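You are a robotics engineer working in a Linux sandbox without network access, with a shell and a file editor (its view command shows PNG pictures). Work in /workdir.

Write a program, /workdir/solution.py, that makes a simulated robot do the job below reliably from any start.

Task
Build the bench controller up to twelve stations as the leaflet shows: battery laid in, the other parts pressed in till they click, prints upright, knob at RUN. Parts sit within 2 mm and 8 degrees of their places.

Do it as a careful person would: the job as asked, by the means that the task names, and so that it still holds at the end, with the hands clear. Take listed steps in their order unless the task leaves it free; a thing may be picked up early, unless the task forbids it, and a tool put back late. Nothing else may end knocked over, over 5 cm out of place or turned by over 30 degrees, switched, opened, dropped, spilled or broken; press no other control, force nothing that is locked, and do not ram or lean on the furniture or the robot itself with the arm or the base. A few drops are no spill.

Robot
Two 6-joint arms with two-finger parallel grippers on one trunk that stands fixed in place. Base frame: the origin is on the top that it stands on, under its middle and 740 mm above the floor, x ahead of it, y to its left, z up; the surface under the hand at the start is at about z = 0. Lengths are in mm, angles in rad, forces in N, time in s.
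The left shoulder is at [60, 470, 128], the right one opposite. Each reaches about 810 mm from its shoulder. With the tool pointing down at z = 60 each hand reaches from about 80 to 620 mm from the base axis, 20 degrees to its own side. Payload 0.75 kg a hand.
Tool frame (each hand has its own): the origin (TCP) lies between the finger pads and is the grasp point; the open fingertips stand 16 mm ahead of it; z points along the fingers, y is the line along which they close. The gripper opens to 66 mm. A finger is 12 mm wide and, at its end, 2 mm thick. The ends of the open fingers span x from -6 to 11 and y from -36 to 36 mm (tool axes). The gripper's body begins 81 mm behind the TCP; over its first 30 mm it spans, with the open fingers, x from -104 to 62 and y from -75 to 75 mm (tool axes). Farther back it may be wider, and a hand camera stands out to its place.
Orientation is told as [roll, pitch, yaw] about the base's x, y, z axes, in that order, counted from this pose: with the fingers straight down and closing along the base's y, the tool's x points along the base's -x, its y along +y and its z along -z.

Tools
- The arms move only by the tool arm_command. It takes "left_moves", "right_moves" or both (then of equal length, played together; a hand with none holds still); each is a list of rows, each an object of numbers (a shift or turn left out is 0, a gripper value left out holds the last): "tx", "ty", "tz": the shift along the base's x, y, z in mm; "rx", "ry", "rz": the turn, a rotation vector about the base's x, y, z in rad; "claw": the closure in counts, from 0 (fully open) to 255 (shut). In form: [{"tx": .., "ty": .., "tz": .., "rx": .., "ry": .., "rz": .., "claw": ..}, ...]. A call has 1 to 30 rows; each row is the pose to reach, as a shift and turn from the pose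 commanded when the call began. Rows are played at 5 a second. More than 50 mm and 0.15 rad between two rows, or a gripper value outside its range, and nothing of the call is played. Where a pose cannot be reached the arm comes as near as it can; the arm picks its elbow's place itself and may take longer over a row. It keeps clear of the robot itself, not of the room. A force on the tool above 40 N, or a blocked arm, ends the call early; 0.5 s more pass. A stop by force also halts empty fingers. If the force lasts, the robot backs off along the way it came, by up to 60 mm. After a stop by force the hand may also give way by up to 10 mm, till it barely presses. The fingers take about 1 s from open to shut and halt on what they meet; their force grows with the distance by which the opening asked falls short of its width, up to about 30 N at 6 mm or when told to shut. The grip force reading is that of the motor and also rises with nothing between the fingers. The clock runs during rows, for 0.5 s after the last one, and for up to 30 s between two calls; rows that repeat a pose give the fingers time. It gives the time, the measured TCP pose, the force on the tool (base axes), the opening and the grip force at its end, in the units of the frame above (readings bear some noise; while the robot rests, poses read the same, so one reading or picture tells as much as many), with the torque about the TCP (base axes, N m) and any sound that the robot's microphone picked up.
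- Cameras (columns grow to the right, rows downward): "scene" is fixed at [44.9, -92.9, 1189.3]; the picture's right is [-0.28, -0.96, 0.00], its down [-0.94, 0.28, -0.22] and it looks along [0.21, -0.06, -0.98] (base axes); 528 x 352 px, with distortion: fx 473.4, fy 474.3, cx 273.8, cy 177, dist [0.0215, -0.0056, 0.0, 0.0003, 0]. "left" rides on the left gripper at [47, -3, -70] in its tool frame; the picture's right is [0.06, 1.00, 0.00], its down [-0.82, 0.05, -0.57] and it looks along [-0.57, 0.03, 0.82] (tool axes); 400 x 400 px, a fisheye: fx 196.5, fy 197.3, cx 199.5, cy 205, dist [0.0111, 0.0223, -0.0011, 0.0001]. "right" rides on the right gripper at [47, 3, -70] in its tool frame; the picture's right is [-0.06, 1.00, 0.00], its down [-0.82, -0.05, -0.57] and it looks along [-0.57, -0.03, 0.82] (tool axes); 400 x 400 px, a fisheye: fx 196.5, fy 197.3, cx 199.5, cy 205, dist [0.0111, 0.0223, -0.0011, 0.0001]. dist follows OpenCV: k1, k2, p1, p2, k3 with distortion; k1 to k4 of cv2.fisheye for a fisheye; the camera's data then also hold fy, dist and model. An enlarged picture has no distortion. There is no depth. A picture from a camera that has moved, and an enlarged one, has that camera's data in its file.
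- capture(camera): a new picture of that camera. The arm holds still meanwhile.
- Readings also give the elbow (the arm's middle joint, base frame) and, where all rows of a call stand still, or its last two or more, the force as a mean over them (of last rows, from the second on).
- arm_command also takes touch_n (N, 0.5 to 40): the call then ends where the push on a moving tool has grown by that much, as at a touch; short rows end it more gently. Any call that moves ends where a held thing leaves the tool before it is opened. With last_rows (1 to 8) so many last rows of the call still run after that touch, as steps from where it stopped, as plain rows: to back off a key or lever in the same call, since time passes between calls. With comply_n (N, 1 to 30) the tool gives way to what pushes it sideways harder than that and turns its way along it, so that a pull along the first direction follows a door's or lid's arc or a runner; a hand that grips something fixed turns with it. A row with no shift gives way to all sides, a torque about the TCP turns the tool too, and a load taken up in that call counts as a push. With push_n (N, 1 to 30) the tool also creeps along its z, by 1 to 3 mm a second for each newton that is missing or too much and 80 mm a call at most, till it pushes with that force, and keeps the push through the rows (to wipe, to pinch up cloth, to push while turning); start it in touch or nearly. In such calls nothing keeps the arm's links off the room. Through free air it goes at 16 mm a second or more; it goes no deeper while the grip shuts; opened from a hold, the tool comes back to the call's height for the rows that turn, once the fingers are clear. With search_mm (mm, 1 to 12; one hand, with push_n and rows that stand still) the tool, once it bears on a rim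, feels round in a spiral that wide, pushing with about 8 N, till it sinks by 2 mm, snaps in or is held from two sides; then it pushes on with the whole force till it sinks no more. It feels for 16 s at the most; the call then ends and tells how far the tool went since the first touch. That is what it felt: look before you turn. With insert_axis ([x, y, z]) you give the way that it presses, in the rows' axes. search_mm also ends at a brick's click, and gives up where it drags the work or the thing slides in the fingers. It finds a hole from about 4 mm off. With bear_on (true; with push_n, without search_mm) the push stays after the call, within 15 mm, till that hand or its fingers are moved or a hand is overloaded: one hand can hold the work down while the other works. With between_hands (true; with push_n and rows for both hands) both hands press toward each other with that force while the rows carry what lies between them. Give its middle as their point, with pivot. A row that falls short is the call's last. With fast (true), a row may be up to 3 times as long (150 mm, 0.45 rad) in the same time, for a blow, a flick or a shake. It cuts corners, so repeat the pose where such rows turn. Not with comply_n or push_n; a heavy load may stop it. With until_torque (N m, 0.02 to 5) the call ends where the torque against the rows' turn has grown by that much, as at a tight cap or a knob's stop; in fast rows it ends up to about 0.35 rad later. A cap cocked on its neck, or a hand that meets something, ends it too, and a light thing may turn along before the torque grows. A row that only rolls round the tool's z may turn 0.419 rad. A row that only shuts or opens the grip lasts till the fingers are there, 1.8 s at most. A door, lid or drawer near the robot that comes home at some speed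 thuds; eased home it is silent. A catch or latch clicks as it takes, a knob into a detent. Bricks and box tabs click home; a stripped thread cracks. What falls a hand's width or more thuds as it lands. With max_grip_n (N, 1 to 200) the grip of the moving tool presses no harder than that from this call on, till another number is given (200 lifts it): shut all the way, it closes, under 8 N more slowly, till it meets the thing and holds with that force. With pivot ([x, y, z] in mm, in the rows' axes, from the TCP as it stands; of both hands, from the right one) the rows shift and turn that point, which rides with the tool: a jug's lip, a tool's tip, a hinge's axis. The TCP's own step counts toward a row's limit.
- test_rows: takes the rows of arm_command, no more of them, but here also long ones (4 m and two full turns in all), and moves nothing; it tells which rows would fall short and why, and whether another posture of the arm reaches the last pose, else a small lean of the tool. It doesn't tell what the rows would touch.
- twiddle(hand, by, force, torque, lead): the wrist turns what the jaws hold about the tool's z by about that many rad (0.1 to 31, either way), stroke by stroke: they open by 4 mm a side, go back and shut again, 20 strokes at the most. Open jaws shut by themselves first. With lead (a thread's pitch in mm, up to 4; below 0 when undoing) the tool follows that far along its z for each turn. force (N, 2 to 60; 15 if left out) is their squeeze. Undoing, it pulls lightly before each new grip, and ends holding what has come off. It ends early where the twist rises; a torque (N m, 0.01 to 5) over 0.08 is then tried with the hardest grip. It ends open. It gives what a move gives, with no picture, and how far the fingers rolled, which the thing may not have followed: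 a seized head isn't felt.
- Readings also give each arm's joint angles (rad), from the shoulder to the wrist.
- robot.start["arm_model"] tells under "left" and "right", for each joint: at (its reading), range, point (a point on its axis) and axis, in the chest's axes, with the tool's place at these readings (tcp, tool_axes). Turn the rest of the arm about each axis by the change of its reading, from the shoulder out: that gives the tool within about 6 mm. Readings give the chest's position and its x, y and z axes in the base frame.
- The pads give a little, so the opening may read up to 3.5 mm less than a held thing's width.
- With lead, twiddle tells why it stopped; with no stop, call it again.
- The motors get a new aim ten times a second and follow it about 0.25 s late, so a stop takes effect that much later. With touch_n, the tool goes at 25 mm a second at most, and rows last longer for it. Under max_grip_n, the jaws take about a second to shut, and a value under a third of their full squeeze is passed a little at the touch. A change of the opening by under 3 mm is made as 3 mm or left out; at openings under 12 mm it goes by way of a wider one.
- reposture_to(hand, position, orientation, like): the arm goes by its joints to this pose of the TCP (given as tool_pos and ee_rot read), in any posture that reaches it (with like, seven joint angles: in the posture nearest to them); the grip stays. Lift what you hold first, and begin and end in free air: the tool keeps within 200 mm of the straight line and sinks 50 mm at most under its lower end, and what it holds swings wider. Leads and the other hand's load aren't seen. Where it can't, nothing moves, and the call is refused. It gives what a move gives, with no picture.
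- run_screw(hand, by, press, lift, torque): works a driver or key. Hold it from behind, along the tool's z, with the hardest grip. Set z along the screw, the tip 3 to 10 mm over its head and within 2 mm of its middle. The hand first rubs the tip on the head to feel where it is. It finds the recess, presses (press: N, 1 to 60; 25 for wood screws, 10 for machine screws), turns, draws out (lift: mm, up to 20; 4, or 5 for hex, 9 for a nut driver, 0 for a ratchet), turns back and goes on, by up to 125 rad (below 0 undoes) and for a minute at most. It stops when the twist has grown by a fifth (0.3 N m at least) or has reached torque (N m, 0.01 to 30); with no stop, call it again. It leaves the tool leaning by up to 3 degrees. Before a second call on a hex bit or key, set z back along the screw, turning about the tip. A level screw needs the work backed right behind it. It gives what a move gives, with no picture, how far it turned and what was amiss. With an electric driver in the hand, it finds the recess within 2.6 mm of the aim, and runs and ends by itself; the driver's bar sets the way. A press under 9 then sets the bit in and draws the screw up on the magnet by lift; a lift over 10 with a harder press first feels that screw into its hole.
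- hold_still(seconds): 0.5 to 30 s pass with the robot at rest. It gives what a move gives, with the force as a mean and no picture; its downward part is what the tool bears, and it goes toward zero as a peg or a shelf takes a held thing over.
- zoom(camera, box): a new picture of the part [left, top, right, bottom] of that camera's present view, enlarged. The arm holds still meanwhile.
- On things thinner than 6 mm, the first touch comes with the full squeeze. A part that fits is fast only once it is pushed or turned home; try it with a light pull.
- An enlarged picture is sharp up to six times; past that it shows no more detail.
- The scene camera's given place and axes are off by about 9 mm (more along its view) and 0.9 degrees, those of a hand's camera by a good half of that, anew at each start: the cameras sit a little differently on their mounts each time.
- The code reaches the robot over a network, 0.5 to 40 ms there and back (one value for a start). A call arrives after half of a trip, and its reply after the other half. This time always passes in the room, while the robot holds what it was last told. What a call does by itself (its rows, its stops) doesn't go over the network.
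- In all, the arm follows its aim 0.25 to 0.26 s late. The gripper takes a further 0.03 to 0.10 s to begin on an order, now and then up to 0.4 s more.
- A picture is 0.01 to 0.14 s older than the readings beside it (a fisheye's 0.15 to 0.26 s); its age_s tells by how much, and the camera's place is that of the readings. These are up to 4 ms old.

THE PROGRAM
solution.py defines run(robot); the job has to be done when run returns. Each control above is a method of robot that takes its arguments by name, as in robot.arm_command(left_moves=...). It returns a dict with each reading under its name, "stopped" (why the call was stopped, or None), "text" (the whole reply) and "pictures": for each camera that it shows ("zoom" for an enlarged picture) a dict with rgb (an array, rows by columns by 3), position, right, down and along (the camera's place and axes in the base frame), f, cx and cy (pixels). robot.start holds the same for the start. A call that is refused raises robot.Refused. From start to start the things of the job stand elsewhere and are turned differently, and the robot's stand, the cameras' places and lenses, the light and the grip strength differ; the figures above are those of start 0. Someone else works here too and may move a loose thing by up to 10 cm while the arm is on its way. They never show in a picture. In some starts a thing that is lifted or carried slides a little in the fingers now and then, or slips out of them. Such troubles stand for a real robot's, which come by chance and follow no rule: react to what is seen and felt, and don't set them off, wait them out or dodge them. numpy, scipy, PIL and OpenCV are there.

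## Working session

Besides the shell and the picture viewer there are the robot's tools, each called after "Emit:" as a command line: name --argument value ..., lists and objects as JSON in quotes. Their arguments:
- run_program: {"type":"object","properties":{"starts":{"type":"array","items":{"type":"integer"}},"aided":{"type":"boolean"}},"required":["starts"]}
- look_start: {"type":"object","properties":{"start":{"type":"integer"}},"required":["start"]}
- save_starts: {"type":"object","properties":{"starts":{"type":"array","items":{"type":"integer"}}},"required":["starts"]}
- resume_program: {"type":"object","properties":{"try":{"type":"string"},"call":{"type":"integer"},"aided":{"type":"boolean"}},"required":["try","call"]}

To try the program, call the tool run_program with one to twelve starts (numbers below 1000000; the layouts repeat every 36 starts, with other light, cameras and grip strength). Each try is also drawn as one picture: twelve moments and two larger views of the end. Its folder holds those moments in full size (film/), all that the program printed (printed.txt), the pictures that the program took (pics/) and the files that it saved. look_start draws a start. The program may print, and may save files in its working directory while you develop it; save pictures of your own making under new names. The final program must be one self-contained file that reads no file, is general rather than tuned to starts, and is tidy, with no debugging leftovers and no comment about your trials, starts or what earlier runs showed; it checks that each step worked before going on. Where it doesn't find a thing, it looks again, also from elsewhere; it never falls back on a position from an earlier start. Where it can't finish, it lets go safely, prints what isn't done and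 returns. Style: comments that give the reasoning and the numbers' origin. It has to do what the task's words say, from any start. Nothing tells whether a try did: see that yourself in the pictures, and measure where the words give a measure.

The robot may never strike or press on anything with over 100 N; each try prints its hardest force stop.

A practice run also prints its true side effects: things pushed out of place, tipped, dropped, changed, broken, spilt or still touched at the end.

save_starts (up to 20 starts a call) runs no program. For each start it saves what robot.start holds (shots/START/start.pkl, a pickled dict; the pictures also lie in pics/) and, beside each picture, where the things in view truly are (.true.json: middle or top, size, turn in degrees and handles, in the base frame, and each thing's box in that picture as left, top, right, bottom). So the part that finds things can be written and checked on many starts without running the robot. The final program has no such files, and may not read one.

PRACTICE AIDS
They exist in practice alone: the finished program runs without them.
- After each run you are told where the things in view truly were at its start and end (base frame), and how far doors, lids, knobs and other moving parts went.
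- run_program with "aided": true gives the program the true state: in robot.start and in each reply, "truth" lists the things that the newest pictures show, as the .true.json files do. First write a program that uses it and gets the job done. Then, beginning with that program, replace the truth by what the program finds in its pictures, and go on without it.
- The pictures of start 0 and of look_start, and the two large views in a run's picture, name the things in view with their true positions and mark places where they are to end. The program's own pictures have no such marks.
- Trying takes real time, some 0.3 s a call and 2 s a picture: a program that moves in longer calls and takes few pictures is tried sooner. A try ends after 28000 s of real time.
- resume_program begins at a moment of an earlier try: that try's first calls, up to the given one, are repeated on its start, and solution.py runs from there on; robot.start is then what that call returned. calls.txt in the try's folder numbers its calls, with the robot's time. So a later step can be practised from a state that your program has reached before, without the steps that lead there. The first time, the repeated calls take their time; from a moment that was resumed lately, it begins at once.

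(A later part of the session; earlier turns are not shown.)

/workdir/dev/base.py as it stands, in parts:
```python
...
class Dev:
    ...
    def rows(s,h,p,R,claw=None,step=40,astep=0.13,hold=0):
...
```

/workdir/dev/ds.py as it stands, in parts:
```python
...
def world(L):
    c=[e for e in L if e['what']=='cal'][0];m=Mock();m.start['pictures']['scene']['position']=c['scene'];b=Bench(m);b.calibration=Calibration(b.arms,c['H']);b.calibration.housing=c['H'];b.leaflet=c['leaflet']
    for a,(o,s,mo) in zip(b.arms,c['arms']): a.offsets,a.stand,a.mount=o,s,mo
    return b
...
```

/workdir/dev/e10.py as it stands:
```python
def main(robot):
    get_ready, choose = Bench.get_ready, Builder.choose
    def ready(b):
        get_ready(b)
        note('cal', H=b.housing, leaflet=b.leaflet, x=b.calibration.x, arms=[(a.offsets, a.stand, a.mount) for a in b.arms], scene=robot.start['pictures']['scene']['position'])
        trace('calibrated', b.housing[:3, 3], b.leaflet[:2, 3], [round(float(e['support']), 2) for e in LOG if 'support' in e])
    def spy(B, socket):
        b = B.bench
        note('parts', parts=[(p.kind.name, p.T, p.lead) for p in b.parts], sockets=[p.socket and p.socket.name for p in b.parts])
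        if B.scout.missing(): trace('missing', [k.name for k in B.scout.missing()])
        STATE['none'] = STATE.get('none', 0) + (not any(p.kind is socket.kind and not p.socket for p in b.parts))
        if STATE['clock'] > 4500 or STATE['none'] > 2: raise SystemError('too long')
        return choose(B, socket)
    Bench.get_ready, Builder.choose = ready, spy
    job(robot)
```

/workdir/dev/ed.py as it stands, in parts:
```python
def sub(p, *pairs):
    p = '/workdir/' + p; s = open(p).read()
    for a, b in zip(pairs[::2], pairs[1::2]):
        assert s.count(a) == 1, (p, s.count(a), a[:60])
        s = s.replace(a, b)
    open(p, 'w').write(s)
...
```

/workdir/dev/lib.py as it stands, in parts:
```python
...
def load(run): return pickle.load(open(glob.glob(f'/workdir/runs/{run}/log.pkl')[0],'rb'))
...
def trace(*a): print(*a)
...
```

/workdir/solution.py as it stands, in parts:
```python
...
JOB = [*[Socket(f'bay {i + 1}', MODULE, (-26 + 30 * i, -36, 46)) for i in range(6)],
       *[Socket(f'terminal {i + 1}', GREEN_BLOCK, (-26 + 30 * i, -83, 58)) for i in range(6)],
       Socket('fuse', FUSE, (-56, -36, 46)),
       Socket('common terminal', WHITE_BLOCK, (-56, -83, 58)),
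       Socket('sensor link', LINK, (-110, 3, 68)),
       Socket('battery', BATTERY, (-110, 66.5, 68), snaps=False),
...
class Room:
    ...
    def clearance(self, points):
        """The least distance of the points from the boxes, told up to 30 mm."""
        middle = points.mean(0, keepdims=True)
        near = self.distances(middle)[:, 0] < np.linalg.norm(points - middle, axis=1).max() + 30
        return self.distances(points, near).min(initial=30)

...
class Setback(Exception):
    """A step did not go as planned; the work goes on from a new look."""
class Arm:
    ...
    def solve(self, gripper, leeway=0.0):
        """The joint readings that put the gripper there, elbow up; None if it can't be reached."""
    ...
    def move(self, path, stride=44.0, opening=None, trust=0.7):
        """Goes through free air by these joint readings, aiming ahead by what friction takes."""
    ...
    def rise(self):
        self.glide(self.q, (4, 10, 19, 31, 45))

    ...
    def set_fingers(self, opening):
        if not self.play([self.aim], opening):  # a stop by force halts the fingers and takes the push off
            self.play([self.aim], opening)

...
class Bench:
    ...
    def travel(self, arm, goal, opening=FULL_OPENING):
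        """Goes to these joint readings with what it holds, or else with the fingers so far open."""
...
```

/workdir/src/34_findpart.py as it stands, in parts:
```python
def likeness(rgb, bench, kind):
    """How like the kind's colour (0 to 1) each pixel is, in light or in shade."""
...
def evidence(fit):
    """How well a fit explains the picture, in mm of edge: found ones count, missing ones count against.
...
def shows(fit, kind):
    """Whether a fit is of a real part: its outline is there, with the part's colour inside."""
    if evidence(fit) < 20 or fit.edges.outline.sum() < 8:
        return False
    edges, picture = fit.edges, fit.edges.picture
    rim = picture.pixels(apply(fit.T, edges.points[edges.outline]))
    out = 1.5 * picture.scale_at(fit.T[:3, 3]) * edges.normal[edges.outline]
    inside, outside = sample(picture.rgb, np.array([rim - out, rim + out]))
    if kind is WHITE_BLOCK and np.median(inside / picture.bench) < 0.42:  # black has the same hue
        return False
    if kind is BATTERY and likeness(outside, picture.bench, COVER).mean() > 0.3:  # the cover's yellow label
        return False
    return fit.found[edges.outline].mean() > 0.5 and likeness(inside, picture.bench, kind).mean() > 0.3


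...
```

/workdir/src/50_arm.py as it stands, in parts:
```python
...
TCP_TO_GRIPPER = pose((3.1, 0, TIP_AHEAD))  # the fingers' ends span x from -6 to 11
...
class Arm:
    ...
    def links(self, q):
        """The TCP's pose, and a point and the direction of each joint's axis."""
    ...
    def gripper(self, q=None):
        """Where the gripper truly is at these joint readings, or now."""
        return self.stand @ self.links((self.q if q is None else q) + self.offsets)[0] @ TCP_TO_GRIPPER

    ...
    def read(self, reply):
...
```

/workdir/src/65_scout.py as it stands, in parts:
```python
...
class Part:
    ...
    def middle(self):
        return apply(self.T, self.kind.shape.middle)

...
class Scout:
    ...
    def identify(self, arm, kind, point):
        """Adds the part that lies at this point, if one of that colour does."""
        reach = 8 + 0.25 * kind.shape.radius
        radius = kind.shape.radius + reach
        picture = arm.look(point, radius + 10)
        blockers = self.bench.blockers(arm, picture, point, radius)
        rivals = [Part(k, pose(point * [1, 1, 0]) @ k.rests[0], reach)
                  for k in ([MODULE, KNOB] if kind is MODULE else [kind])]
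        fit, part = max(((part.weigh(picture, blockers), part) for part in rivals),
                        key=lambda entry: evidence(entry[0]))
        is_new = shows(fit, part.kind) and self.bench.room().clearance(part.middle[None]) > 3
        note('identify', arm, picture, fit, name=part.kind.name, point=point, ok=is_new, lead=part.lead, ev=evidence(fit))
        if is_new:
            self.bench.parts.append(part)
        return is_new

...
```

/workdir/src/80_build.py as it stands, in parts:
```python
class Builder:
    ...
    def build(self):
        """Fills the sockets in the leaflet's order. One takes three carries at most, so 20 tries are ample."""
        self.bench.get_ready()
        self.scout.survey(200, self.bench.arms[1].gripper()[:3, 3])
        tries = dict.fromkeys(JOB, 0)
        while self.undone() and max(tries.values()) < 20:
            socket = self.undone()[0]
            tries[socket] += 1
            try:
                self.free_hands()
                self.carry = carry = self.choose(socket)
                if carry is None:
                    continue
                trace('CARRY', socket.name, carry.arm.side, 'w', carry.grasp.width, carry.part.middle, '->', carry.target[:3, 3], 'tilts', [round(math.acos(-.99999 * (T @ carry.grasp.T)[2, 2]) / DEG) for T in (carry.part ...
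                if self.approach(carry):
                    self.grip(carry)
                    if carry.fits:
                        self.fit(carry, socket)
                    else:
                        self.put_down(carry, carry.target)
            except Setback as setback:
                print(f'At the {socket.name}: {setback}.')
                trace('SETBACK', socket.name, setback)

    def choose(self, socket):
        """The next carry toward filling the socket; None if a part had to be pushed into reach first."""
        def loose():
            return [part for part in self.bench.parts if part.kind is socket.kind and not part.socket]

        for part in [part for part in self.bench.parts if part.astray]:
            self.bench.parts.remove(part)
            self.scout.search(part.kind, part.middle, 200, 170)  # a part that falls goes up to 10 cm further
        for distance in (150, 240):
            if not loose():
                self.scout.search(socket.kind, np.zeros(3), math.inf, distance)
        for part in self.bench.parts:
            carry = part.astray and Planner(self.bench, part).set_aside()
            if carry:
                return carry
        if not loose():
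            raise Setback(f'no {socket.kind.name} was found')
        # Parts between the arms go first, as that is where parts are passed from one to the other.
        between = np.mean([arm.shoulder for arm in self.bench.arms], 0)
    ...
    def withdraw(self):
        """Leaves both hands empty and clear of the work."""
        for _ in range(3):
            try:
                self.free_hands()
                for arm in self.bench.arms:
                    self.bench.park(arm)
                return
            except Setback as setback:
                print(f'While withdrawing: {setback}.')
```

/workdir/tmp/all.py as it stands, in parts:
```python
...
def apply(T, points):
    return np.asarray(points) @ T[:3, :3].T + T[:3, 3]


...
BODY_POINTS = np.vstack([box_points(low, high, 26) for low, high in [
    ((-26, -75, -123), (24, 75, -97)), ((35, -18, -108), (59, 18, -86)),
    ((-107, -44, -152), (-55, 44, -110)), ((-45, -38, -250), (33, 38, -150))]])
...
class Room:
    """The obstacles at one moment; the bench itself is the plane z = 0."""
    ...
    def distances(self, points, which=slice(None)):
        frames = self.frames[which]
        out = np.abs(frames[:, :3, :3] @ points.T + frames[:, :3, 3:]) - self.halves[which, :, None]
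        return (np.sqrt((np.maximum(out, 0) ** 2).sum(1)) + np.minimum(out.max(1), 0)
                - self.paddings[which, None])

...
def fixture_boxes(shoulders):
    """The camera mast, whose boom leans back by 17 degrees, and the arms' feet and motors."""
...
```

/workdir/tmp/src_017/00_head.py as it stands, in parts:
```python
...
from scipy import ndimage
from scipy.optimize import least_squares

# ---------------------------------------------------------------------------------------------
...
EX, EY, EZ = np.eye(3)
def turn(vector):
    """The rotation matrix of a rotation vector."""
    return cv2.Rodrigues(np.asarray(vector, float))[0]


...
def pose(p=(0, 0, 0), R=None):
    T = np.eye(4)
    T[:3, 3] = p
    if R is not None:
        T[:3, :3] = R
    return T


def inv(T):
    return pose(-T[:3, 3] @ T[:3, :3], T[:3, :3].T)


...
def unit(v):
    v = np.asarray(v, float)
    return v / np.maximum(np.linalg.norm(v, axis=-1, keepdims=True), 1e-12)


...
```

```bash
cd /workdir && export OMP_NUM_THREADS=1 && cat > dev/t15.py <<'E'
exec(open('/workdir/dev/ds.py').read())
good=[]
for run in sorted(glob.glob('/workdir/runs/01[5-9]_*')):
    run=run.split('/')[-1]
    try: L=load(run);b=world(L)
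    except Exception as x: continue
    for e in L:
        if e['what']=='call' and e['name']=='arm_command':
            s='left' if 'left_moves' in e['kw'] else 'right';A=b.arms[s=='right'];A.read(e['r'])
            G=A.links(A.q)[0]@TCP_TO_GRIPPER
            if np.linalg.norm((G[:3,3]-A.shoulder)[:2])>330 and 'meet' not in e['r']['text']: continue
            room=Room(fixture_boxes([a.shoulder for a in b.arms]))
            P=apply(G,BODY_POINTS);d=room.distances(P);i,j=np.unravel_index(d.argmin(),d.shape)
            dt=Room(fixture_boxes([apply(a.stand,a.shoulder) for a in b.arms])).distances(apply(A.gripper(),BODY_POINTS)).min()
            rec=(run,e['n'],round(d.min(),1),round(dt,1),i,BODY_POINTS[j].round(),(P[j]-A.shoulder*[1,1,0]).round(),A.q.round(2))
            if 'meet' in e['r']['text']: print('BAD',*rec)
            else: good.append(rec)
for r in sorted(good,key=lambda r:r[2])[:25]: print(*r)
E
python dev/t15.py
```

```text
BAD 015_start16 651 -11.7 -5.6 19 [ 24.  75. -97.] [ 19.  82. 123.] [ 1.35 -0.35  2.64 -0.29  1.03 -0.69]
BAD 015_start16 657 -13.7 -16.6 19 [-26. -75. -97.] [ 20.  80. 138.] [ 1.32 -0.41  2.63 -0.29  1.11  2.41]
BAD 016_start12 841 8.0 11.8 9 [ -26.   75. -123.] [102.  29.  98.] [ 0.73 -0.22  2.76 -0.99  0.77 -0.91]
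BAD 016_start12 849 8.1 12.0 9 [ -26.   75. -123.] [102.  30.  97.] [ 0.73 -0.23  2.76 -1.    0.76 -0.9 ]
BAD 016_start12 857 7.4 11.2 9 [ -26.   75. -123.] [101.  30.  97.] [ 0.73 -0.23  2.76 -0.99  0.76 -0.9 ]
BAD 016_start12 865 6.8 10.6 9 [ -26.   75. -123.] [101.  29.  98.] [ 0.73 -0.23  2.76 -0.99  0.77 -0.9 ]
BAD 016_start12 873 7.4 11.2 9 [ -26.   75. -123.] [101.  29.  98.] [ 0.73 -0.23  2.76 -0.99  0.77 -0.91]
BAD 016_start14 768 14.4 16.4 12 [ 59.  18. -86.] [ 79. -68. 183.] [-0.76 -0.33  2.45 -0.09  1.46 -0.01]
BAD 018_start48 837 2.7 5.9 9 [ -26.   75. -123.] [ 96.  34. 102.] [ 0.77 -0.25  2.76 -0.95  0.81 -0.92]
BAD 018_start48 857 3.0 6.1 9 [ -26.   75. -123.] [ 96.  34. 102.] [ 0.77 -0.24  2.75 -0.95  0.81 -0.91]
BAD 019_start17 770 6.7 9.7 9 [-26.  75. -97.] [100. -33. 119.] [-0.57  0.02  2.54  0.62  1.33 -2.71]
BAD 019_start17 779 3.3 6.8 9 [ 24. -75. -97.] [ 97. -15. 120.] [-0.46 -0.11  2.59  0.56  1.17  0.57]
BAD 019_start17 791 6.1 9.2 9 [-26.  75. -97.] [100. -33. 122.] [-0.57  0.01  2.54  0.62  1.34 -2.71]
BAD 019_start17 799 3.2 6.7 9 [ 24. -75. -97.] [ 97. -15. 119.] [-0.46 -0.1   2.59  0.56  1.17  0.57]
BAD 019_start17 811 5.9 9.1 9 [-26.  75. -97.] [100. -32. 121.] [-0.57  0.01  2.54  0.62  1.34 -2.7 ]
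015_start16 654 -16.7 -9.9 19 [-26. -75. -97.] [ 21.  77. 162.] [ 1.31 -0.51  2.59 -0.27  1.22  2.37]
015_start16 653 -16.5 -19.9 19 [ -1. -75. -97.] [ 28.  78. 165.] [ 1.31 -0.51  2.58 -0.27  1.22  1.96]
015_start16 652 -15.8 -9.8 19 [ 24.  75. -97.] [ 19.  78. 166.] [ 1.34 -0.48  2.57 -0.27  1.25 -0.75]
015_start16 648 -12.5 -6.4 19 [ 24.  75. -97.] [ 19.  81. 132.] [ 1.34 -0.38  2.63 -0.28  1.08 -0.71]
015_start16 645 -11.5 -5.2 19 [ 24.  75. -97.] [ 19.  82. 166.] [ 1.34 -0.47  2.56 -0.27  1.24 -0.73]
015_start16 639 -10.9 -4.8 19 [ 24.  75. -97.] [ 20.  83. 167.] [ 1.35 -0.48  2.56 -0.27  1.23 -0.75]
015_start16 769 -4.1 3.6 18 [-107.   44. -110.] [ 38.  88. 138.] [ 0.61 -0.39  2.61 -0.1   0.94 -2.12]
015_start16 772 -2.9 4.9 18 [-107.   44. -110.] [ 38.  89. 119.] [ 0.61 -0.32  2.64 -0.1   0.85 -2.12]
015_start16 773 -2.9 4.9 18 [-107.   44. -110.] [ 38.  89. 119.] [ 0.61 -0.32  2.64 -0.1   0.85 -2.12]
015_start16 774 -2.9 3.0 19 [-107.   44. -110.] [ 37.  89. 163.] [ 0.62 -0.46  2.56 -0.11  1.07 -2.11]
019_start36 619 -2.9 4.5 20 [ 59. -18. -86.] [ 88. -39. 164.] [-0.21 -0.44  2.53  0.01  1.3  -0.06]
016_start0 643 -2.6 3.6 17 [ 59.   0. -86.] [ 91. -23. 155.] [-0.21 -0.42  2.55  0.01  1.26 -0.08]
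019_start36 629 -2.4 5.2 17 [ 59.   0. -86.] [ 92. -23. 155.] [-0.21 -0.42  2.55  0.01  1.25 -0.07]
015_start0 644 -1.8 4.3 17 [ 59.   0. -86.] [ 92. -22. 155.] [-0.21 -0.4   2.55  0.01  1.26 -0.08]
016_start0 639 -1.7 4.7 17 [ 59.   0. -86.] [ 92. -22. 111.] [-0.2  -0.27  2.63  0.01  1.04 -0.07]
016_start0 640 -1.7 4.7 17 [ 59.   0. -86.] [ 92. -22. 111.] [-0.2  -0.27  2.63  0.01  1.04 -0.07]
019_start36 625 -1.7 6.4 17 [ 59.   0. -86.] [ 92. -23. 111.] [-0.21 -0.27  2.63  0.01  1.04 -0.07]
019_start36 626 -1.7 6.4 17 [ 59.   0. -86.] [ 92. -23. 111.] [-0.21 -0.27  2.63  0.01  1.04 -0.07]
015_start0 636 -1.5 4.6 17 [ 59.   0. -86.] [ 92. -25. 164.] [-0.21 -0.42  2.53  0.    1.3  -0.08]
016_start0 636 -1.1 5.3 17 [ 59.   0. -86.] [ 93. -23. 130.] [-0.21 -0.33  2.6   0.01  1.14 -0.07]
015_start0 639 -0.8 5.6 20 [ 59. -18. -86.] [ 91. -39. 130.] [-0.19 -0.33  2.59  0.01  1.15 -0.07]
016_start0 633 -0.8 5.6 17 [ 59.   0. -86.] [ 93. -24. 165.] [-0.2  -0.43  2.53  0.    1.3  -0.09]
015_start0 643 -0.7 5.6 17 [ 59.   0. -86.] [ 93. -23. 110.] [-0.21 -0.26  2.63  0.01  1.05 -0.08]
019_start17 793 -0.7 2.9 9 [ 24. -75. -97.] [ 93.  -4. 148.] [-0.42 -0.25  2.58  0.54  1.26  0.69]
015_start0 642 -0.6 5.7 17 [ 59.   0. -86.] [ 93. -24. 110.] [-0.21 -0.26  2.63  0.01  1.05 -0.08]
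```

```bash
cd /workdir && export OMP_NUM_THREADS=1 && python - <<'E'
import pickle,numpy as np
np.set_printoptions(precision=2,suppress=True,linewidth=200)
R=pickle.load(open('/workdir/tmp/rows.pkl','rb'))
for r in R:
    old=r[6]>=20 and r[7]>.5 and r[8]>.3
    new=r[6]>=20 and r[7]+r[10]>1.25 and r[8]>.3
    if old!=new and (r[4] or new or r[3] not in('battery',)): print(*r[:6],np.array(r[6:]),'NEW' if new else 'OLD')
print(sum(r[6]>=20 and r[7]+r[10]>1.25 and r[8]>.3 for r in R if r[3]=='battery' and not r[4]))
E
```

```text
016_start0 103 identify white block False False [20.82  0.33  0.32  0.78  0.94] NEW
016_start0 186 identify white block False False [25.06  0.43  0.6   0.55  0.9 ] NEW
016_start0 195 identify cover False True [119.21   0.63   0.53   0.19   0.62] OLD
016_start0 1004 check cover False False [199.68   0.56   0.49   0.3    0.54] OLD
016_start0 1007 check cover False False [324.76   0.58   0.73   0.22   0.65] OLD
016_start0 1010 check cover False False [436.63   0.55   0.65   0.2    0.67] OLD
016_start1 130 identify cover False False [321.74   0.56   0.62   0.14   0.6 ] OLD
016_start1 145 identify module True True [87.37  0.54  0.67  0.21  0.6 ] OLD
016_start10 154 identify cover False False [248.33   0.6    0.8    0.29   0.58] OLD
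016_start10 565 check module True True [138.55   0.71   0.92   0.25   0.52] OLD
016_start10 571 check module True True [151.75   0.51   0.83   0.16   0.47] OLD
016_start10 577 check module True True [136.18   0.53   0.8    0.19   0.49] OLD
016_start10 580 check module True True [131.63   0.65   0.92   0.26   0.55] OLD
016_start10 586 check module True True [157.81   0.53   0.82   0.19   0.56] OLD
016_start10 592 check module True True [136.5    0.55   0.84   0.2    0.5 ] OLD
016_start10 595 check module True True [133.89   0.7    0.95   0.24   0.54] OLD
016_start10 601 check module True True [148.47   0.53   0.82   0.17   0.5 ] OLD
016_start10 610 check module True True [110.99   0.57   0.92   0.22   0.64] OLD
016_start12 109 identify cover False True [49.95  0.57  0.76  0.27  0.57] OLD
016_start12 125 identify cover False False [65.39  0.62  0.74  0.2   0.62] OLD
016_start12 128 identify cover False False [357.76   0.62   0.75   0.2    0.62] OLD
016_start12 1284 check cover False True [414.98   0.61   0.79   0.24   0.62] OLD
016_start12 1294 check cover False True [474.88   0.57   0.76   0.23   0.63] OLD
016_start15 114 identify white block False False [22.72  0.54  0.96  0.96  0.65] OLD
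016_start15 221 identify battery True True [108.11   0.47   0.92   0.     1.  ] NEW
016_start4 84 identify cover False True [457.7    0.52   0.75   0.23   0.55] OLD
016_start8 93 identify white block False False [35.63  0.5   0.93  0.92  0.47] OLD
016_start8 948 identify battery False False [36.43  0.39  0.47  0.06  0.86] NEW
016_start8 951 identify battery False False [39.24  0.42  0.47  0.06  0.86] NEW
016_start8 974 identify cover False False [252.17   0.59   0.57   0.14   0.61] OLD
017_start10 97 identify white block False False [24.25  0.58  0.88  0.93  0.61] OLD
017_start10 103 identify module True False [39.64  0.43  0.54  0.17  0.9 ] NEW
017_start10 140 identify battery False False [22.24  0.48  0.64  0.11  0.87] NEW
017_start10 154 identify battery False False [20.77  0.47  0.63  0.1   0.87] NEW
017_start10 247 identify white block False False [29.59  0.37  0.63  0.55  0.92] NEW
017_start10 264 identify white block False False [31.74  0.44  0.46  0.82  0.88] NEW
017_start10 1102 identify module False False [24.67  0.57  0.82  0.54  0.63] OLD
017_start11 120 identify white block False False [20.68  0.57  1.    0.99  0.52] OLD
017_start13 97 identify cover False True [47.51  0.55  0.77  0.28  0.51] OLD
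017_start13 107 identify green block True False [25.54  0.43  0.83  0.07  0.96] NEW
017_start16 209 identify cover False False [283.1    0.52   0.74   0.25   0.52] OLD
017_start17 214 identify battery False False [64.27  0.5   0.54  0.19  0.77] NEW
017_start17 839 identify green block True False [35.65  0.5   0.75  0.21  0.69] OLD
017_start3 153 identify cap False False [23.22  0.5   0.76  0.02  1.  ] NEW
017_start7 86 identify cover False False [276.78   0.61   0.8    0.23   0.62] OLD
017_start9 188 identify white block True True [97.65  0.58  0.98  1.    0.61] OLD
018_start41 88 identify white block True True [76.45  0.51  1.    1.    0.67] OLD
018_start41 90 identify cover False False [655.11   0.57   0.8    0.27   0.62] OLD
018_start41 497 check green block True True [48.2   0.47  0.93  0.    1.  ] NEW
019_start16 107 identify white block False False [26.46  0.51  0.98  0.93  0.65] OLD
019_start36 99 identify white block True True [75.41  0.59  0.98  1.    0.63] OLD
019_start37 79 identify cover False True [464.66   0.58   0.66   0.16   0.61] OLD
019_start37 123 identify white block True False [41.53  0.45  0.96  1.    0.9 ] NEW
019_start37 133 identify white block True False [36.7   0.41  1.    1.    0.92] NEW
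019_start37 160 identify battery True False [103.62   0.48   0.93   0.     1.  ] NEW
019_start37 161 identify sensor link False True [33.8   0.51  0.33  0.16  0.67] OLD
019_start37 953 identify battery False False [57.47  0.45  0.4   0.1   0.85] NEW
019_start37 956 identify battery False False [54.44  0.45  0.4   0.1   0.85] NEW
019_start37 1201 identify sensor link False True [34.98  0.57  0.33  0.15  0.63] OLD
019_start40 123 identify green block True False [26.25  0.48  0.82  0.    1.  ] NEW
38
```

```bash
cd /workdir && export OMP_NUM_THREADS=1 && python - <<'E'
exec(open('dev/ed.py').read())
sub('src/34_findpart.py',"""    return fit.found[edges.outline].mean() > 0.5 and likeness(inside, picture.bench, kind).mean() > 0.3
""","""    enough = 0.4 if evidence(fit) > 90 else 0.5  # chance fits of the small parts stay under 80 mm
    return fit.found[edges.outline].mean() > enough and likeness(inside, picture.bench, kind).mean() > 0.3
""")
sub('src/65_scout.py',"""self.bench.room().clearance(part.middle[None]) > 3
        note""","""self.bench.room().clearance(part.middle * [[1, 1, 1], [1, 1, 0]]) > 3
        note""")
sub('src/80_build.py',"""            if not loose():
                self.scout.search""","""            if not loose():  # it may have been taken for another part, so all are looked for afresh
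                self.bench.parts = [part for part in self.bench.parts if part.socket]
                self.scout.search""",
"One takes three carries at most, so 20 tries are ample","One takes three carries at most, so 30 tries are ample",
"max(tries.values()) < 20","max(tries.values()) < 30",
"""                print(f'While withdrawing: {setback}.')
""","""                print(f'While withdrawing: {setback}.')
""")
sub('src/00_head.py',"from scipy.optimize import least_squares\n","")
E
grep -l least_squares dev/*.py | head -3; sed -i '1s/^/from scipy.optimize import least_squares\n/' dev/lib.py
cat > dev/e12.py <<'E'
normal = main
def main(robot):
    seed = int(abs(robot.start['pictures']['scene']['position'][1]) * 10); rng = np.random.default_rng(seed)
    fit = Builder.fit
    todo = {int(rng.integers(0, 6)), int(rng.integers(6, 12)), 13, *rng.choice([12, 14, 15, 16, 18, 19], 3, replace=False).tolist()}
    def dropper(B, carry, socket):
        b = B.bench
        i = JOB.index(socket); arm, part = carry.arm, carry.part
        if i not in todo: return fit(B, carry, socket)
        todo.remove(i)
        arm.rise()
        G0 = carry.target @ arm.grasp
        way = (part.middle - G0[:3, 3]) * [1, 1, 0]
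        goal = G0[:3, 3] + turn(EZ * rng.uniform(-.6, .6)) @ unit(way) * rng.uniform(0, 90)
        for share in (1, .8, .6, .4, .2, 0):
            G = G0.copy(); G[:2, 3] += share * (goal - G0[:3, 3])[:2]; G[2, 3] = 135
            q = None
            outward = unit(np.cross(G[:3, 3] - arm.shoulder, EZ))
            for lean in sorted(np.linspace(-0.7, 0.7, 29), key=abs):
                if q is None: q = arm.solve(pose(G[:3, 3], turn(outward * lean) @ G[:3, :3]))
            if q is not None: break
        q0 = q.copy(); q0[0] += rng.choice([-1, 1]) * 0.04
        b.travel(arm, q0)
        trace('DROP', part.kind.name, apply(inv(b.housing), G[:3, 3]))
        try: arm.move([2 * q - q0], stride=25, opening=66)
        except Setback as s: trace(s)
        arm.set_fingers(0)
        raise Setback('DROPPED')
    Builder.fit = dropper
    normal(robot)
E
cat src/*.py dev/harness.py dev/e10.py dev/e12.py > solution.py; python dev/names.py solution.py
```

```text
dev/cal2.py
dev/cal3.py
dev/fingfit.py
undefined set()
unused ['_', '__getattr__', '__init__', 'vote']
longest 271 lines 2315
```

Emit:
run_program --starts '[37,39,42,44]' --aided true

```text
start 37: the program ran to its end; ended at 2591 s after 2236 calls; force stops 0; side effects: none; picture: runs/020_start37/film.png
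truly, at the start (base frame, mm): backup battery middle [487.0, 339.0, 9.0], turned 12.0 degrees; two-station module middle [328.0, 436.0, 11.0], turned -97.0 degrees; two-station module middle [402.0, 325.0, 11.0], turned -22.0 degrees; two-station module middle [111.0, 137.0, 11.0], turned -96.0 degrees; two-station module middle [183.0, 176.0, 11.0], turned -115.0 degrees; two-station module middle [405.0, 577.0, 11.0], turned -121.0 degrees; two-station module middle [320.0, 271.0, 11.0], turned 123.0 degrees; green terminal block middle [520.0, -55.0, 10.0], turned 154.0 degrees; green terminal block middle [234.0, -370.0, 10.0], turned -56.0 degrees; green terminal block middle [391.0, -184.0, 10.0], turned -100.0 degrees; green terminal block middle [193.0, 95.0, 10.0], turned 42.0 degrees; green terminal block middle [317.0, -189.0, 10.0], turned 120.0 degrees; green terminal block middle [156.0, -80.0, 10.0], turned 31.0 degrees; white terminal block middle [257.0, -214.0, 10.0], turned 44.0 degrees; blue fuse carrier middle [301.0, 336.0, 8.0], turned 35.0 degrees; orange sensor link middle [522.0, 141.0, 9.0], turned -57.0 degrees
truly, at the end (base frame, mm): backup battery middle [421.0, 160.0, 77.0], turned -90.0 degrees; two-station module middle [319.0, 16.0, 62.0], turned -90.0 degrees; two-station module middle [319.0, -14.0, 62.0], turned -90.0 degrees; two-station module middle [319.0, -44.0, 62.0], turned -90.0 degrees; two-station module middle [319.0, 76.0, 62.0], turned -90.0 degrees; two-station module middle [319.0, -74.0, 62.0], turned -90.0 degrees; two-station module middle [319.0, 46.0, 62.0], turned -90.0 degrees; green terminal block middle [272.0, -44.0, 68.0], turned -92.0 degrees; green terminal block middle [272.0, 16.0, 68.0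], turned -91.0 degrees; green terminal block middle [272.0, 46.0, 68.0], turned -91.0 degrees; green terminal block middle [272.0, -74.0, 68.0], turned -91.0 degrees; green terminal block middle [272.0, 76.0, 68.0], turned -91.0 degrees; blue fuse carrier middle [319.0, 106.0, 57.0], turned -90.0 degrees; orange sensor link middle [358.0, 160.0, 77.0], turned -90.0 degrees; red blanking cap middle [269.0, 160.0, 77.0], turned -10.0 degrees; red blanking cap middle [311.0, 160.0, 77.0], turned 61.0 degrees
At the bay 1: DROPPED.
At the bay 1: the module has slipped from the fingers.
At the bay 3: the module is not where it was.
At the bay 5: the module has slid in the fingers.
At the terminal 2: DROPPED.
At the terminal 2: the green block has slipped from the fingers.
At the common terminal: DROPPED.
At the common terminal: the white block has slipped from the fingers.
At the sensor link: DROPPED.
At the sensor link: the sensor link has slipped from the fingers.
At the battery: DROPPED.
At the battery: the battery has slipped from the fingers.
At the cap 2: the cap is not where it was.
At the knob: DROPPED.
At the knob: the knob has slipped from the fingers.
At the cover: stopped in row 6 (right hand): the held thing left the tool.
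At the cover: the cover has slipped from the fingers.
All parts are fitted.

start 39: the program ran to its end; ended at 3373 s after 2419 calls; force stops 2, the hardest at 54 N; side effects: none; picture: runs/020_start39/film.png
truly, at the start (base frame, mm): backup battery middle [371.0, 459.0, 9.0], turned -79.0 degrees; two-station module middle [467.0, 326.0, 11.0], turned 34.0 degrees; two-station module middle [220.0, 456.0, 11.0], turned -102.0 degrees; two-station module middle [380.0, 398.0, 11.0], turned -175.0 degrees; two-station module middle [128.0, 208.0, 11.0], turned -88.0 degrees; two-station module middle [237.0, 538.0, 11.0], turned 151.0 degrees; two-station module middle [313.0, 560.0, 11.0], turned -60.0 degrees; green terminal block middle [233.0, -354.0, 10.0], turned 144.0 degrees; green terminal block middle [208.0, -269.0, 10.0], turned -178.0 degrees; green terminal block middle [77.0, -295.0, 10.0], turned 53.0 degrees; green terminal block middle [216.0, -187.0, 10.0], turned 134.0 degrees; green terminal block middle [306.0, -405.0, 10.0], turned 61.0 degrees; green terminal block middle [298.0, -131.0, 10.0], turned 133.0 degrees; white terminal block middle [138.0, -75.0, 10.0], turned 135.0 degrees; blue fuse carrier middle [178.0, 361.0, 8.0], turned -42.0 degrees; orange sensor link middle [145.0, 285.0, 9.0], turned -47.0 degrees
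truly, at the end (base frame, mm): backup battery middle [371.0, 210.0, 77.0], turned -89.0 degrees; two-station module middle [269.0, 66.0, 62.0], turned -90.0 degrees; two-station module middle [269.0, -24.0, 62.0], turned -89.0 degrees; two-station module middle [269.0, 96.0, 62.0], turned -90.0 degrees; two-station module middle [269.0, 36.0, 62.0], turned -90.0 degrees; two-station module middle [269.0, 6.0, 62.0], turned -89.0 degrees; blue fuse carrier middle [269.0, 156.0, 57.0], turned -89.0 degrees; orange sensor link middle [308.0, 210.0, 77.0], turned -90.0 degrees; red blanking cap middle [261.0, 210.0, 77.0], turned -151.0 degrees; red blanking cap middle [219.0, 210.0, 77.0], turned -72.0 degrees; selector knob middle [363.0, 12.0, 88.0], turned -90.0 degrees; wiring cover middle [253.0, 67.0, 91.0], turned -90.0 degrees
At the bay 1: DROPPED.
At the bay 1: the module has slipped from the fingers.
At the bay 6: the module has slid in the fingers.
At the terminal 1: DROPPED.
At the terminal 1: the green block has slipped from the fingers.
At the terminal 1: the green block has slid in the fingers.
At the terminal 6: the green block has slid in the fingers.
At the fuse: DROPPED.
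At the fuse: the fuse carrier has slipped from the fingers.
At the common terminal: DROPPED.
At the common terminal: the white block has slipped from the fingers.
At the sensor link: DROPPED.
At the sensor link: the sensor link has slipped from the fingers.
At the sensor link: stopped in row 4 (left hand): the force on the tool passed its limit at 54 N (the readings are from after the stop).
At the sensor link: the sensor link is not where it was.
Passing over a view: the place cannot be seen from enough sides.
At the sensor link: stopped in row 4 (left hand): the force on the tool passed its limit at 50 N (the readings are from after the stop).
At the sensor link: the sensor link is not where it was.
Passing over a view: the place cannot be seen from enough sides.
At the sensor link: stopped in row 14 (left hand): the held thing left the tool.
At the sensor link: the sensor link has slipped from the fingers.
At the battery: DROPPED.
At the battery: the battery has slipped from the fingers.
At the battery: the battery has slid in the fingers.
At the cap 2: the cap is not where it was.
All parts are fitted.

start 42: the program ran to its end; ended at 2106 s after 1460 calls; force stops 0; side effects: none; picture: runs/020_start42/film.png
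truly, at the start (base frame, mm): backup battery middle [372.0, 281.0, 9.0], turned -49.0 degrees; two-station module middle [568.0, 399.0, 11.0], turned -131.0 degrees; two-station module middle [128.0, 97.0, 11.0], turned -9.0 degrees; two-station module middle [111.0, 197.0, 11.0], turned -45.0 degrees; two-station module middle [260.0, 367.0, 11.0], turned 166.0 degrees; two-station module middle [233.0, 530.0, 11.0], turned -20.0 degrees; two-station module middle [407.0, 388.0, 11.0], turned -98.0 degrees; green terminal block middle [113.0, -348.0, 10.0], turned -98.0 degrees; green terminal block middle [120.0, -215.0, 10.0], turned 140.0 degrees; green terminal block middle [385.0, -185.0, 10.0], turned -129.0 degrees; green terminal block middle [293.0, -319.0, 10.0], turned -50.0 degrees; green terminal block middle [154.0, -23.0, 10.0], turned 143.0 degrees; green terminal block middle [336.0, -459.0, 10.0], turned -175.0 degrees; white terminal block middle [423.0, -377.0, 10.0], turned -110.0 degrees; blue fuse carrier middle [161.0, 378.0, 8.0], turned -98.0 degrees; orange sensor link middle [267.0, 259.0, 9.0], turned -129.0 degrees
truly, at the end (base frame, mm): backup battery middle [421.0, 160.0, 77.0], turned -90.0 degrees; two-station module middle [319.0, -74.0, 62.0], turned -90.0 degrees; two-station module middle [319.0, -14.0, 62.0], turned -90.0 degrees; two-station module middle [319.0, 76.0, 62.0], turned -90.0 degrees; two-station module middle [319.0, 16.0, 62.0], turned -90.0 degrees; two-station module middle [319.0, 46.0, 62.0], turned -90.0 degrees; green terminal block middle [272.0, 16.0, 68.0], turned -90.0 degrees; green terminal block middle [272.0, -14.0, 68.0], turned -90.0 degrees; green terminal block middle [272.0, -74.0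, 68.0], turned -91.0 degrees; white terminal block middle [272.0, 106.0, 68.0], turned -91.0 degrees; blue fuse carrier middle [319.0, 106.0, 57.0], turned -89.0 degrees; orange sensor link middle [358.0, 160.0, 77.0], turned -89.0 degrees; red blanking cap middle [311.0, 160.0, 77.0], turned -47.0 degrees; red blanking cap middle [269.0, 160.0, 77.0], turned -6.0 degrees; selector knob middle [413.0, -38.0, 88.0], turned -89.0 degrees; wiring cover middle [303.0, 16.0, 91.0], turned -90.0 degrees
At the bay 1: the module has slid in the fingers.
At the bay 3: the module has slid in the fingers.
At the bay 4: DROPPED.
At the bay 4: the module has slipped from the fingers.
At the terminal 1: DROPPED.
At the terminal 1: the green block has slipped from the fingers.
At the terminal 1: the green block has slid in the fingers.
At the terminal 4: the green block has slid in the fingers.
At the common terminal: DROPPED.
At the common terminal: the white block has slipped from the fingers.
At the battery: DROPPED.
At the battery: the battery has slipped from the fingers.
At the cap 1: DROPPED.
At the cap 1: the cap has slipped from the fingers.
At the knob: DROPPED.
At the knob: the knob has slipped from the fingers.
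All parts are fitted.

start 44: the program ran to its end; ended at 2885 s after 1984 calls; force stops 0; side effects: none; picture: runs/020_start44/film.png
truly, at the start (base frame, mm): backup battery middle [533.0, 28.0, 9.0], turned -92.0 degrees; two-station module middle [271.0, 196.0, 11.0], turned -16.0 degrees; two-station module middle [335.0, 257.0, 11.0], turned -72.0 degrees; two-station module middle [264.0, 295.0, 11.0], turned 119.0 degrees; two-station module middle [537.0, -168.0, 11.0], turned 143.0 degrees; two-station module middle [510.0, 176.0, 11.0], turned 43.0 degrees; two-station module middle [338.0, 186.0, 11.0], turned 84.0 degrees; green terminal block middle [206.0, -42.0, 10.0], turned -76.0 degrees; green terminal block middle [557.0, -296.0, 10.0], turned -62.0 degrees; green terminal block middle [269.0, -248.0, 10.0], turned 178.0 degrees; green terminal block middle [326.0, -353.0, 10.0], turned -82.0 degrees; green terminal block middle [295.0, -314.0, 10.0], turned 180.0 degrees; green terminal block middle [72.0, -328.0, 10.0], turned 160.0 degrees; white terminal block middle [160.0, -238.0, 10.0], turned -125.0 degrees; blue fuse carrier middle [102.0, 201.0, 8.0], turned -104.0 degrees; orange sensor link middle [185.0, 318.0, 9.0], turned 97.0 degrees
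truly, at the end (base frame, mm): backup battery middle [422.0, 61.0, 77.0], turned -90.0 degrees; two-station module middle [319.0, -144.0, 62.0], turned -90.0 degrees; two-station module middle [319.0, -174.0, 62.0], turned -90.0 degrees; two-station module middle [319.0, -54.0, 62.0], turned -90.0 degrees; two-station module middle [319.0, -84.0, 62.0], turned -90.0 degrees; two-station module middle [319.0, -24.0, 62.0], turned -90.0 degrees; green terminal block middle [272.0, -24.0, 68.0], turned -90.0 degrees; green terminal block middle [272.0, -144.0, 68.0], turned -90.0 degrees; green terminal block middle [272.0, -114.0, 68.0], turned -91.0 degrees; white terminal block middle [272.0, 6.0, 68.0], turned -90.0 degrees; blue fuse carrier middle [319.0, 6.0, 57.0], turned -90.0 degrees; orange sensor link middle [358.0, 60.0, 77.0], turned -90.0 degrees; red blanking cap middle [311.0, 60.0, 77.0], turned 68.0 degrees; red blanking cap middle [269.0, 60.0, 77.0], turned -133.0 degrees; selector knob middle [413.0, -138.0, 88.0], turned -91.0 degrees; wiring cover middle [303.0, -83.0, 91.0], turned -90.0 degrees
At the bay 2: the module is not where it was.
At the bay 3: DROPPED.
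At the bay 3: the module has slipped from the fingers.
At the bay 3: the module is not where it was.
At the bay 3: the module is not where it was.
At the bay 3: the module is not where it was.
At the terminal 3: DROPPED.
At the terminal 3: the green block has slipped from the fingers.
At the terminal 5: the green block has slid in the fingers.
At the common terminal: DROPPED.
At the common terminal: the white block has slipped from the fingers.
At the battery: the fingers did not get round the battery.
At the battery: the fingers did not get round the battery.
At the battery: the fingers did not get round the battery.
At the battery: DROPPED.
At the battery: the battery has slipped from the fingers.
At the battery: stopped in row 4 (right hand): the held thing left the tool.
At the battery: the battery has slipped from the fingers.
At the knob: DROPPED.
At the knob: the knob has slipped from the fingers.
At the cover: DROPPED.
At the cover: the cover has slipped from the fingers.
All parts are fitted.
```

```bash
cd /workdir && grep -h "DROP \|rummage\|lies \[\|cpu" runs/020_*/trace.txt | cut -c1-200
```

```text
 382  384.9 DROP module [-49.6 -93.4 135. ]
 422  438.0 rummage module [251.3  93.1  78. ] [305.3  83.1  74. ] 0.63 [311.8  83.7  63.6] ev 829 6
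 812  990.6 DROP green block [ -41.6 -136.7  135. ]
1645 1751.1 DROP white block [-52.  -85.8 135. ]
1685 1800.2 rummage white block [294.6  94.1  78. ] [218.6  54.1 112. ] 0.69 [229.4  55.8 125.9] ev -73 0
1704 1831.4 rummage white block [294.6  94.1  78. ] [226.6 170.1  82. ] 0.69 [236.8 170.5  59.4] ev 6 0
1787 1968.0 DROP sensor link [-105.8   71.9  134.9]
1828 2017.2 rummage sensor link [415.2 145.2  78. ] [447.2 183.2  82. ] 0.91 [443.  175.8  81.9] ev 321 6
1878 2091.7 DROP battery [-163.5   76.2  134.9]
1922 2141.1 lies [-0.5 -0.2  1.4  0.5 -2.   0.1] [(0.64, False), (0.67, True), (0.72, True)]
2072 2394.8 DROP knob [ 99.   40.9 134.9]
2112 2447.1 rummage knob [381.1 -33.9  78. ] [417.1 -71.9  90. ] 0.51 [411.5 -66.5  87.8] ev 458 4
2236 2591.2 cpu 335.16247968199997
 204  250.4 DROP module [-23.  -53.7 135. ]
 244  298.9 rummage module [264. 130.  78.] [262. 136.  98.] 0.83 [264.3 143.6  74.8] ev 102 1
 262  326.3 rummage module [264. 130.  78.] [328. 186.  86.] 0.83 [310.1 198.7  63.5] ev 114 0
 316  394.1 rummage module [246.1  99.8  78. ] [264.1 135.8  98. ] 0.75 [260.4 122.9 104.1] ev 127 0
 334  424.7 rummage module [246.1  99.8  78. ] [260.1 159.8  74. ] 0.75 [260.8 144.3  68.2] ev 634 6
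 692 1027.2 DROP green block [-25.5 -82.8 135. ]
 734 1087.6 rummage green block [194.7 131.6  78. ] [220.7 159.6  76. ] 0.94 [221.2 158.2  70.5] ev 374 6
1070 1574.8 DROP fuse carrier [-54.2 -42.3 135. ]
1111 1627.3 rummage fuse carrier [270.2 161.8  78. ] [248.2 161.8  68. ] 0.87 [246.7 153.8  60.1] ev 373 6
1202 1784.7 DROP white block [-32.2 -93.7 135. ]
1242 1837.8 rummage white block [194.2 125.3  78. ] [216.2 155.3  76. ] 0.89 [215.2 154.9  69.6] ev 400 6
1327 1982.9 DROP sensor link [-116.    -4.1  135. ]
1368 2035.5 rummage sensor link [306.8 224.5  78. ] [234.8 188.5  84. ] 0.89 [227.2 186.6  76.8] ev 214 5
1715 2414.0 rummage sensor link [246.2 194.8  78. ] [232.2 188.8  82. ] 0.83 [224.  185.9  76.9] ev 210 5
2054 2808.9 rummage sensor link [246.2 194.8  78. ] [228.2 188.8  82. ] 0.88 [220.5 185.5  76.9] ev 208 6
2153 2968.3 DROP battery [-138.7   84.2  134.9]
2281 3170.7 lies [-0.3 -0.1  1.2  0.3 -1.9  0.7] [(0.76, True), (0.59, False), (0.69, True)]
2419 3373.0 cpu 467.547655416
 394  563.9 DROP module [129.   16.7 134.9]
 434  615.8 rummage module [356.8 -64.4  78. ] [376.8 -72.4  98. ] 0.74 [387.8 -67.3  94.2] ev 768 6
 596  863.1 DROP green block [-18.8 -92.  134.9]
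 637  917.0 rummage green block [276.8  80.2  78. ] [314.8 106.2  64. ] 0.92 [314.8 105.9  57.3] ev 308 5
 970 1408.0 DROP white block [-39.4 -86.8 135. ]
1011 1460.1 rummage white block [243.2 100.2  78. ] [291.2  68.2  78. ] 0.90 [287.3  69.4  75.2] ev 405 6
1121 1632.9 DROP battery [-113.    63.2  134.9]
1162 1686.1 rummage battery [404.2 153.7  78. ] [404.2 183.7  90. ] 0.91 [405.4 181.3  82.2] ev 723 6
1207 1757.4 lies [ 0.4 -0.3  0.9  0.1 -2.3 -0.5] [(0.75, True), (0.56, False), (0.46, False)]
1220 1782.0 DROP cap [-134.5  -24.5  134.9]
1262 1837.9 rummage cap [315.8 175.4  78. ] [331.8 191.4  98. ] 0.72 [338.3 197.1  94.6] ev 558 6
1337 1938.8 DROP knob [ 89.6  48.  134.9]
1378 1991.3 rummage knob [418.5 -51.   78. ] [384.5 -17.   92. ] 0.75 [381.6 -12.4  88.2] ev 919 6
1460 2106.1 cpu 187.75960897
 344  487.0 DROP module [ 15.2 -53.1 135. ]
 385  542.7 rummage module [320.5 -74.1  78. ] [290.5 -36.1  88. ] 0.64 [288.3 -29.6  73.2] ev 361 6
 498  703.2 rummage module [129.2 -11.7  34. ] [127.2  -1.7  20. ] 0.65 [129.2  -8.8  14.6] ev 596 6
 584  821.6 rummage module [130.   0.  34.] [132. -30.  16.] 0.68 [130.4 -11.   14.6] ev 454 6
 915 1390.0 DROP green block [ 42.9 -95.9 135. ]
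 955 1439.6 rummage green block [244.5 -86.5  78. ] [284.5 -84.5  74. ] 0.83 [280.  -88.2  72.2] ev 346 6
1196 1796.1 DROP white block [-47. -98. 135.]
1236 1843.9 rummage white block [275.4 -10.7  78. ] [201.4  65.3  72. ] 0.72 [209.5  72.   51.3] ev -57 0
1254 1870.1 rummage white block [275.4 -10.7  78. ] [223.4  29.3  98. ] 0.72 [232.5  23.4  85.4] ev -11 0
1394 2110.5 DROP battery [-156.6   97.3  134.9]
1485 2217.0 rummage battery [409.2  45.1  78. ] [399.2  21.1  94. ] 0.98 [399.1  17.4  86.8] ev 756 6
1536 2289.3 rummage battery [374.   26.5  78. ] [404.   66.5  90. ] 0.99 [405.3  66.4  82.7] ev 693 1
1584 2352.6 rummage battery [409.2  45.1  78. ] [403.2  67.1  92. ] 1.03 [405.1  66.4  83.1] ev 624 3
1632 2416.9 lies [-0.4 -0.2  0.9 -1.4 -0.1  0.5] [(0.64, True), (0.71, True), (0.4, False)]
1704 2505.9 DROP knob [150.5  96.8 135. ]
1761 2566.2 rummage knob [ 463.5 -217.7   34. ] [ 479.5 -141.7   68. ] 0.34 [ 463.8 -146.2   65.8] ev 39 0
1797 2612.8 rummage knob [ 409.4 -224.9   34. ] [ 485.4 -148.9   24. ] 0.52 [ 469.6 -156.7    3.8] ev -0 0
1815 2641.0 rummage knob [ 409.4 -224.9   34. ] [ 347.4 -170.9   68. ] 0.52 [ 349.7 -168.9   87.2] ev 31 0
1851 2689.6 rummage knob [ 409.4 -144.9   78. ] [ 429.4 -156.9   92. ] 0.65 [ 426.5 -149.    91.6] ev 970 6
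1903 2767.5 DROP cover [ 45.3 -47.1 135. ]
1943 2821.2 rummage cover [293.  -86.4  78. ] [ 311.  -162.4  112. ] 0.47 [ 323.7 -103.    96.6] ev 3402 6
1984 2884.5 cpu 411.283790039
```

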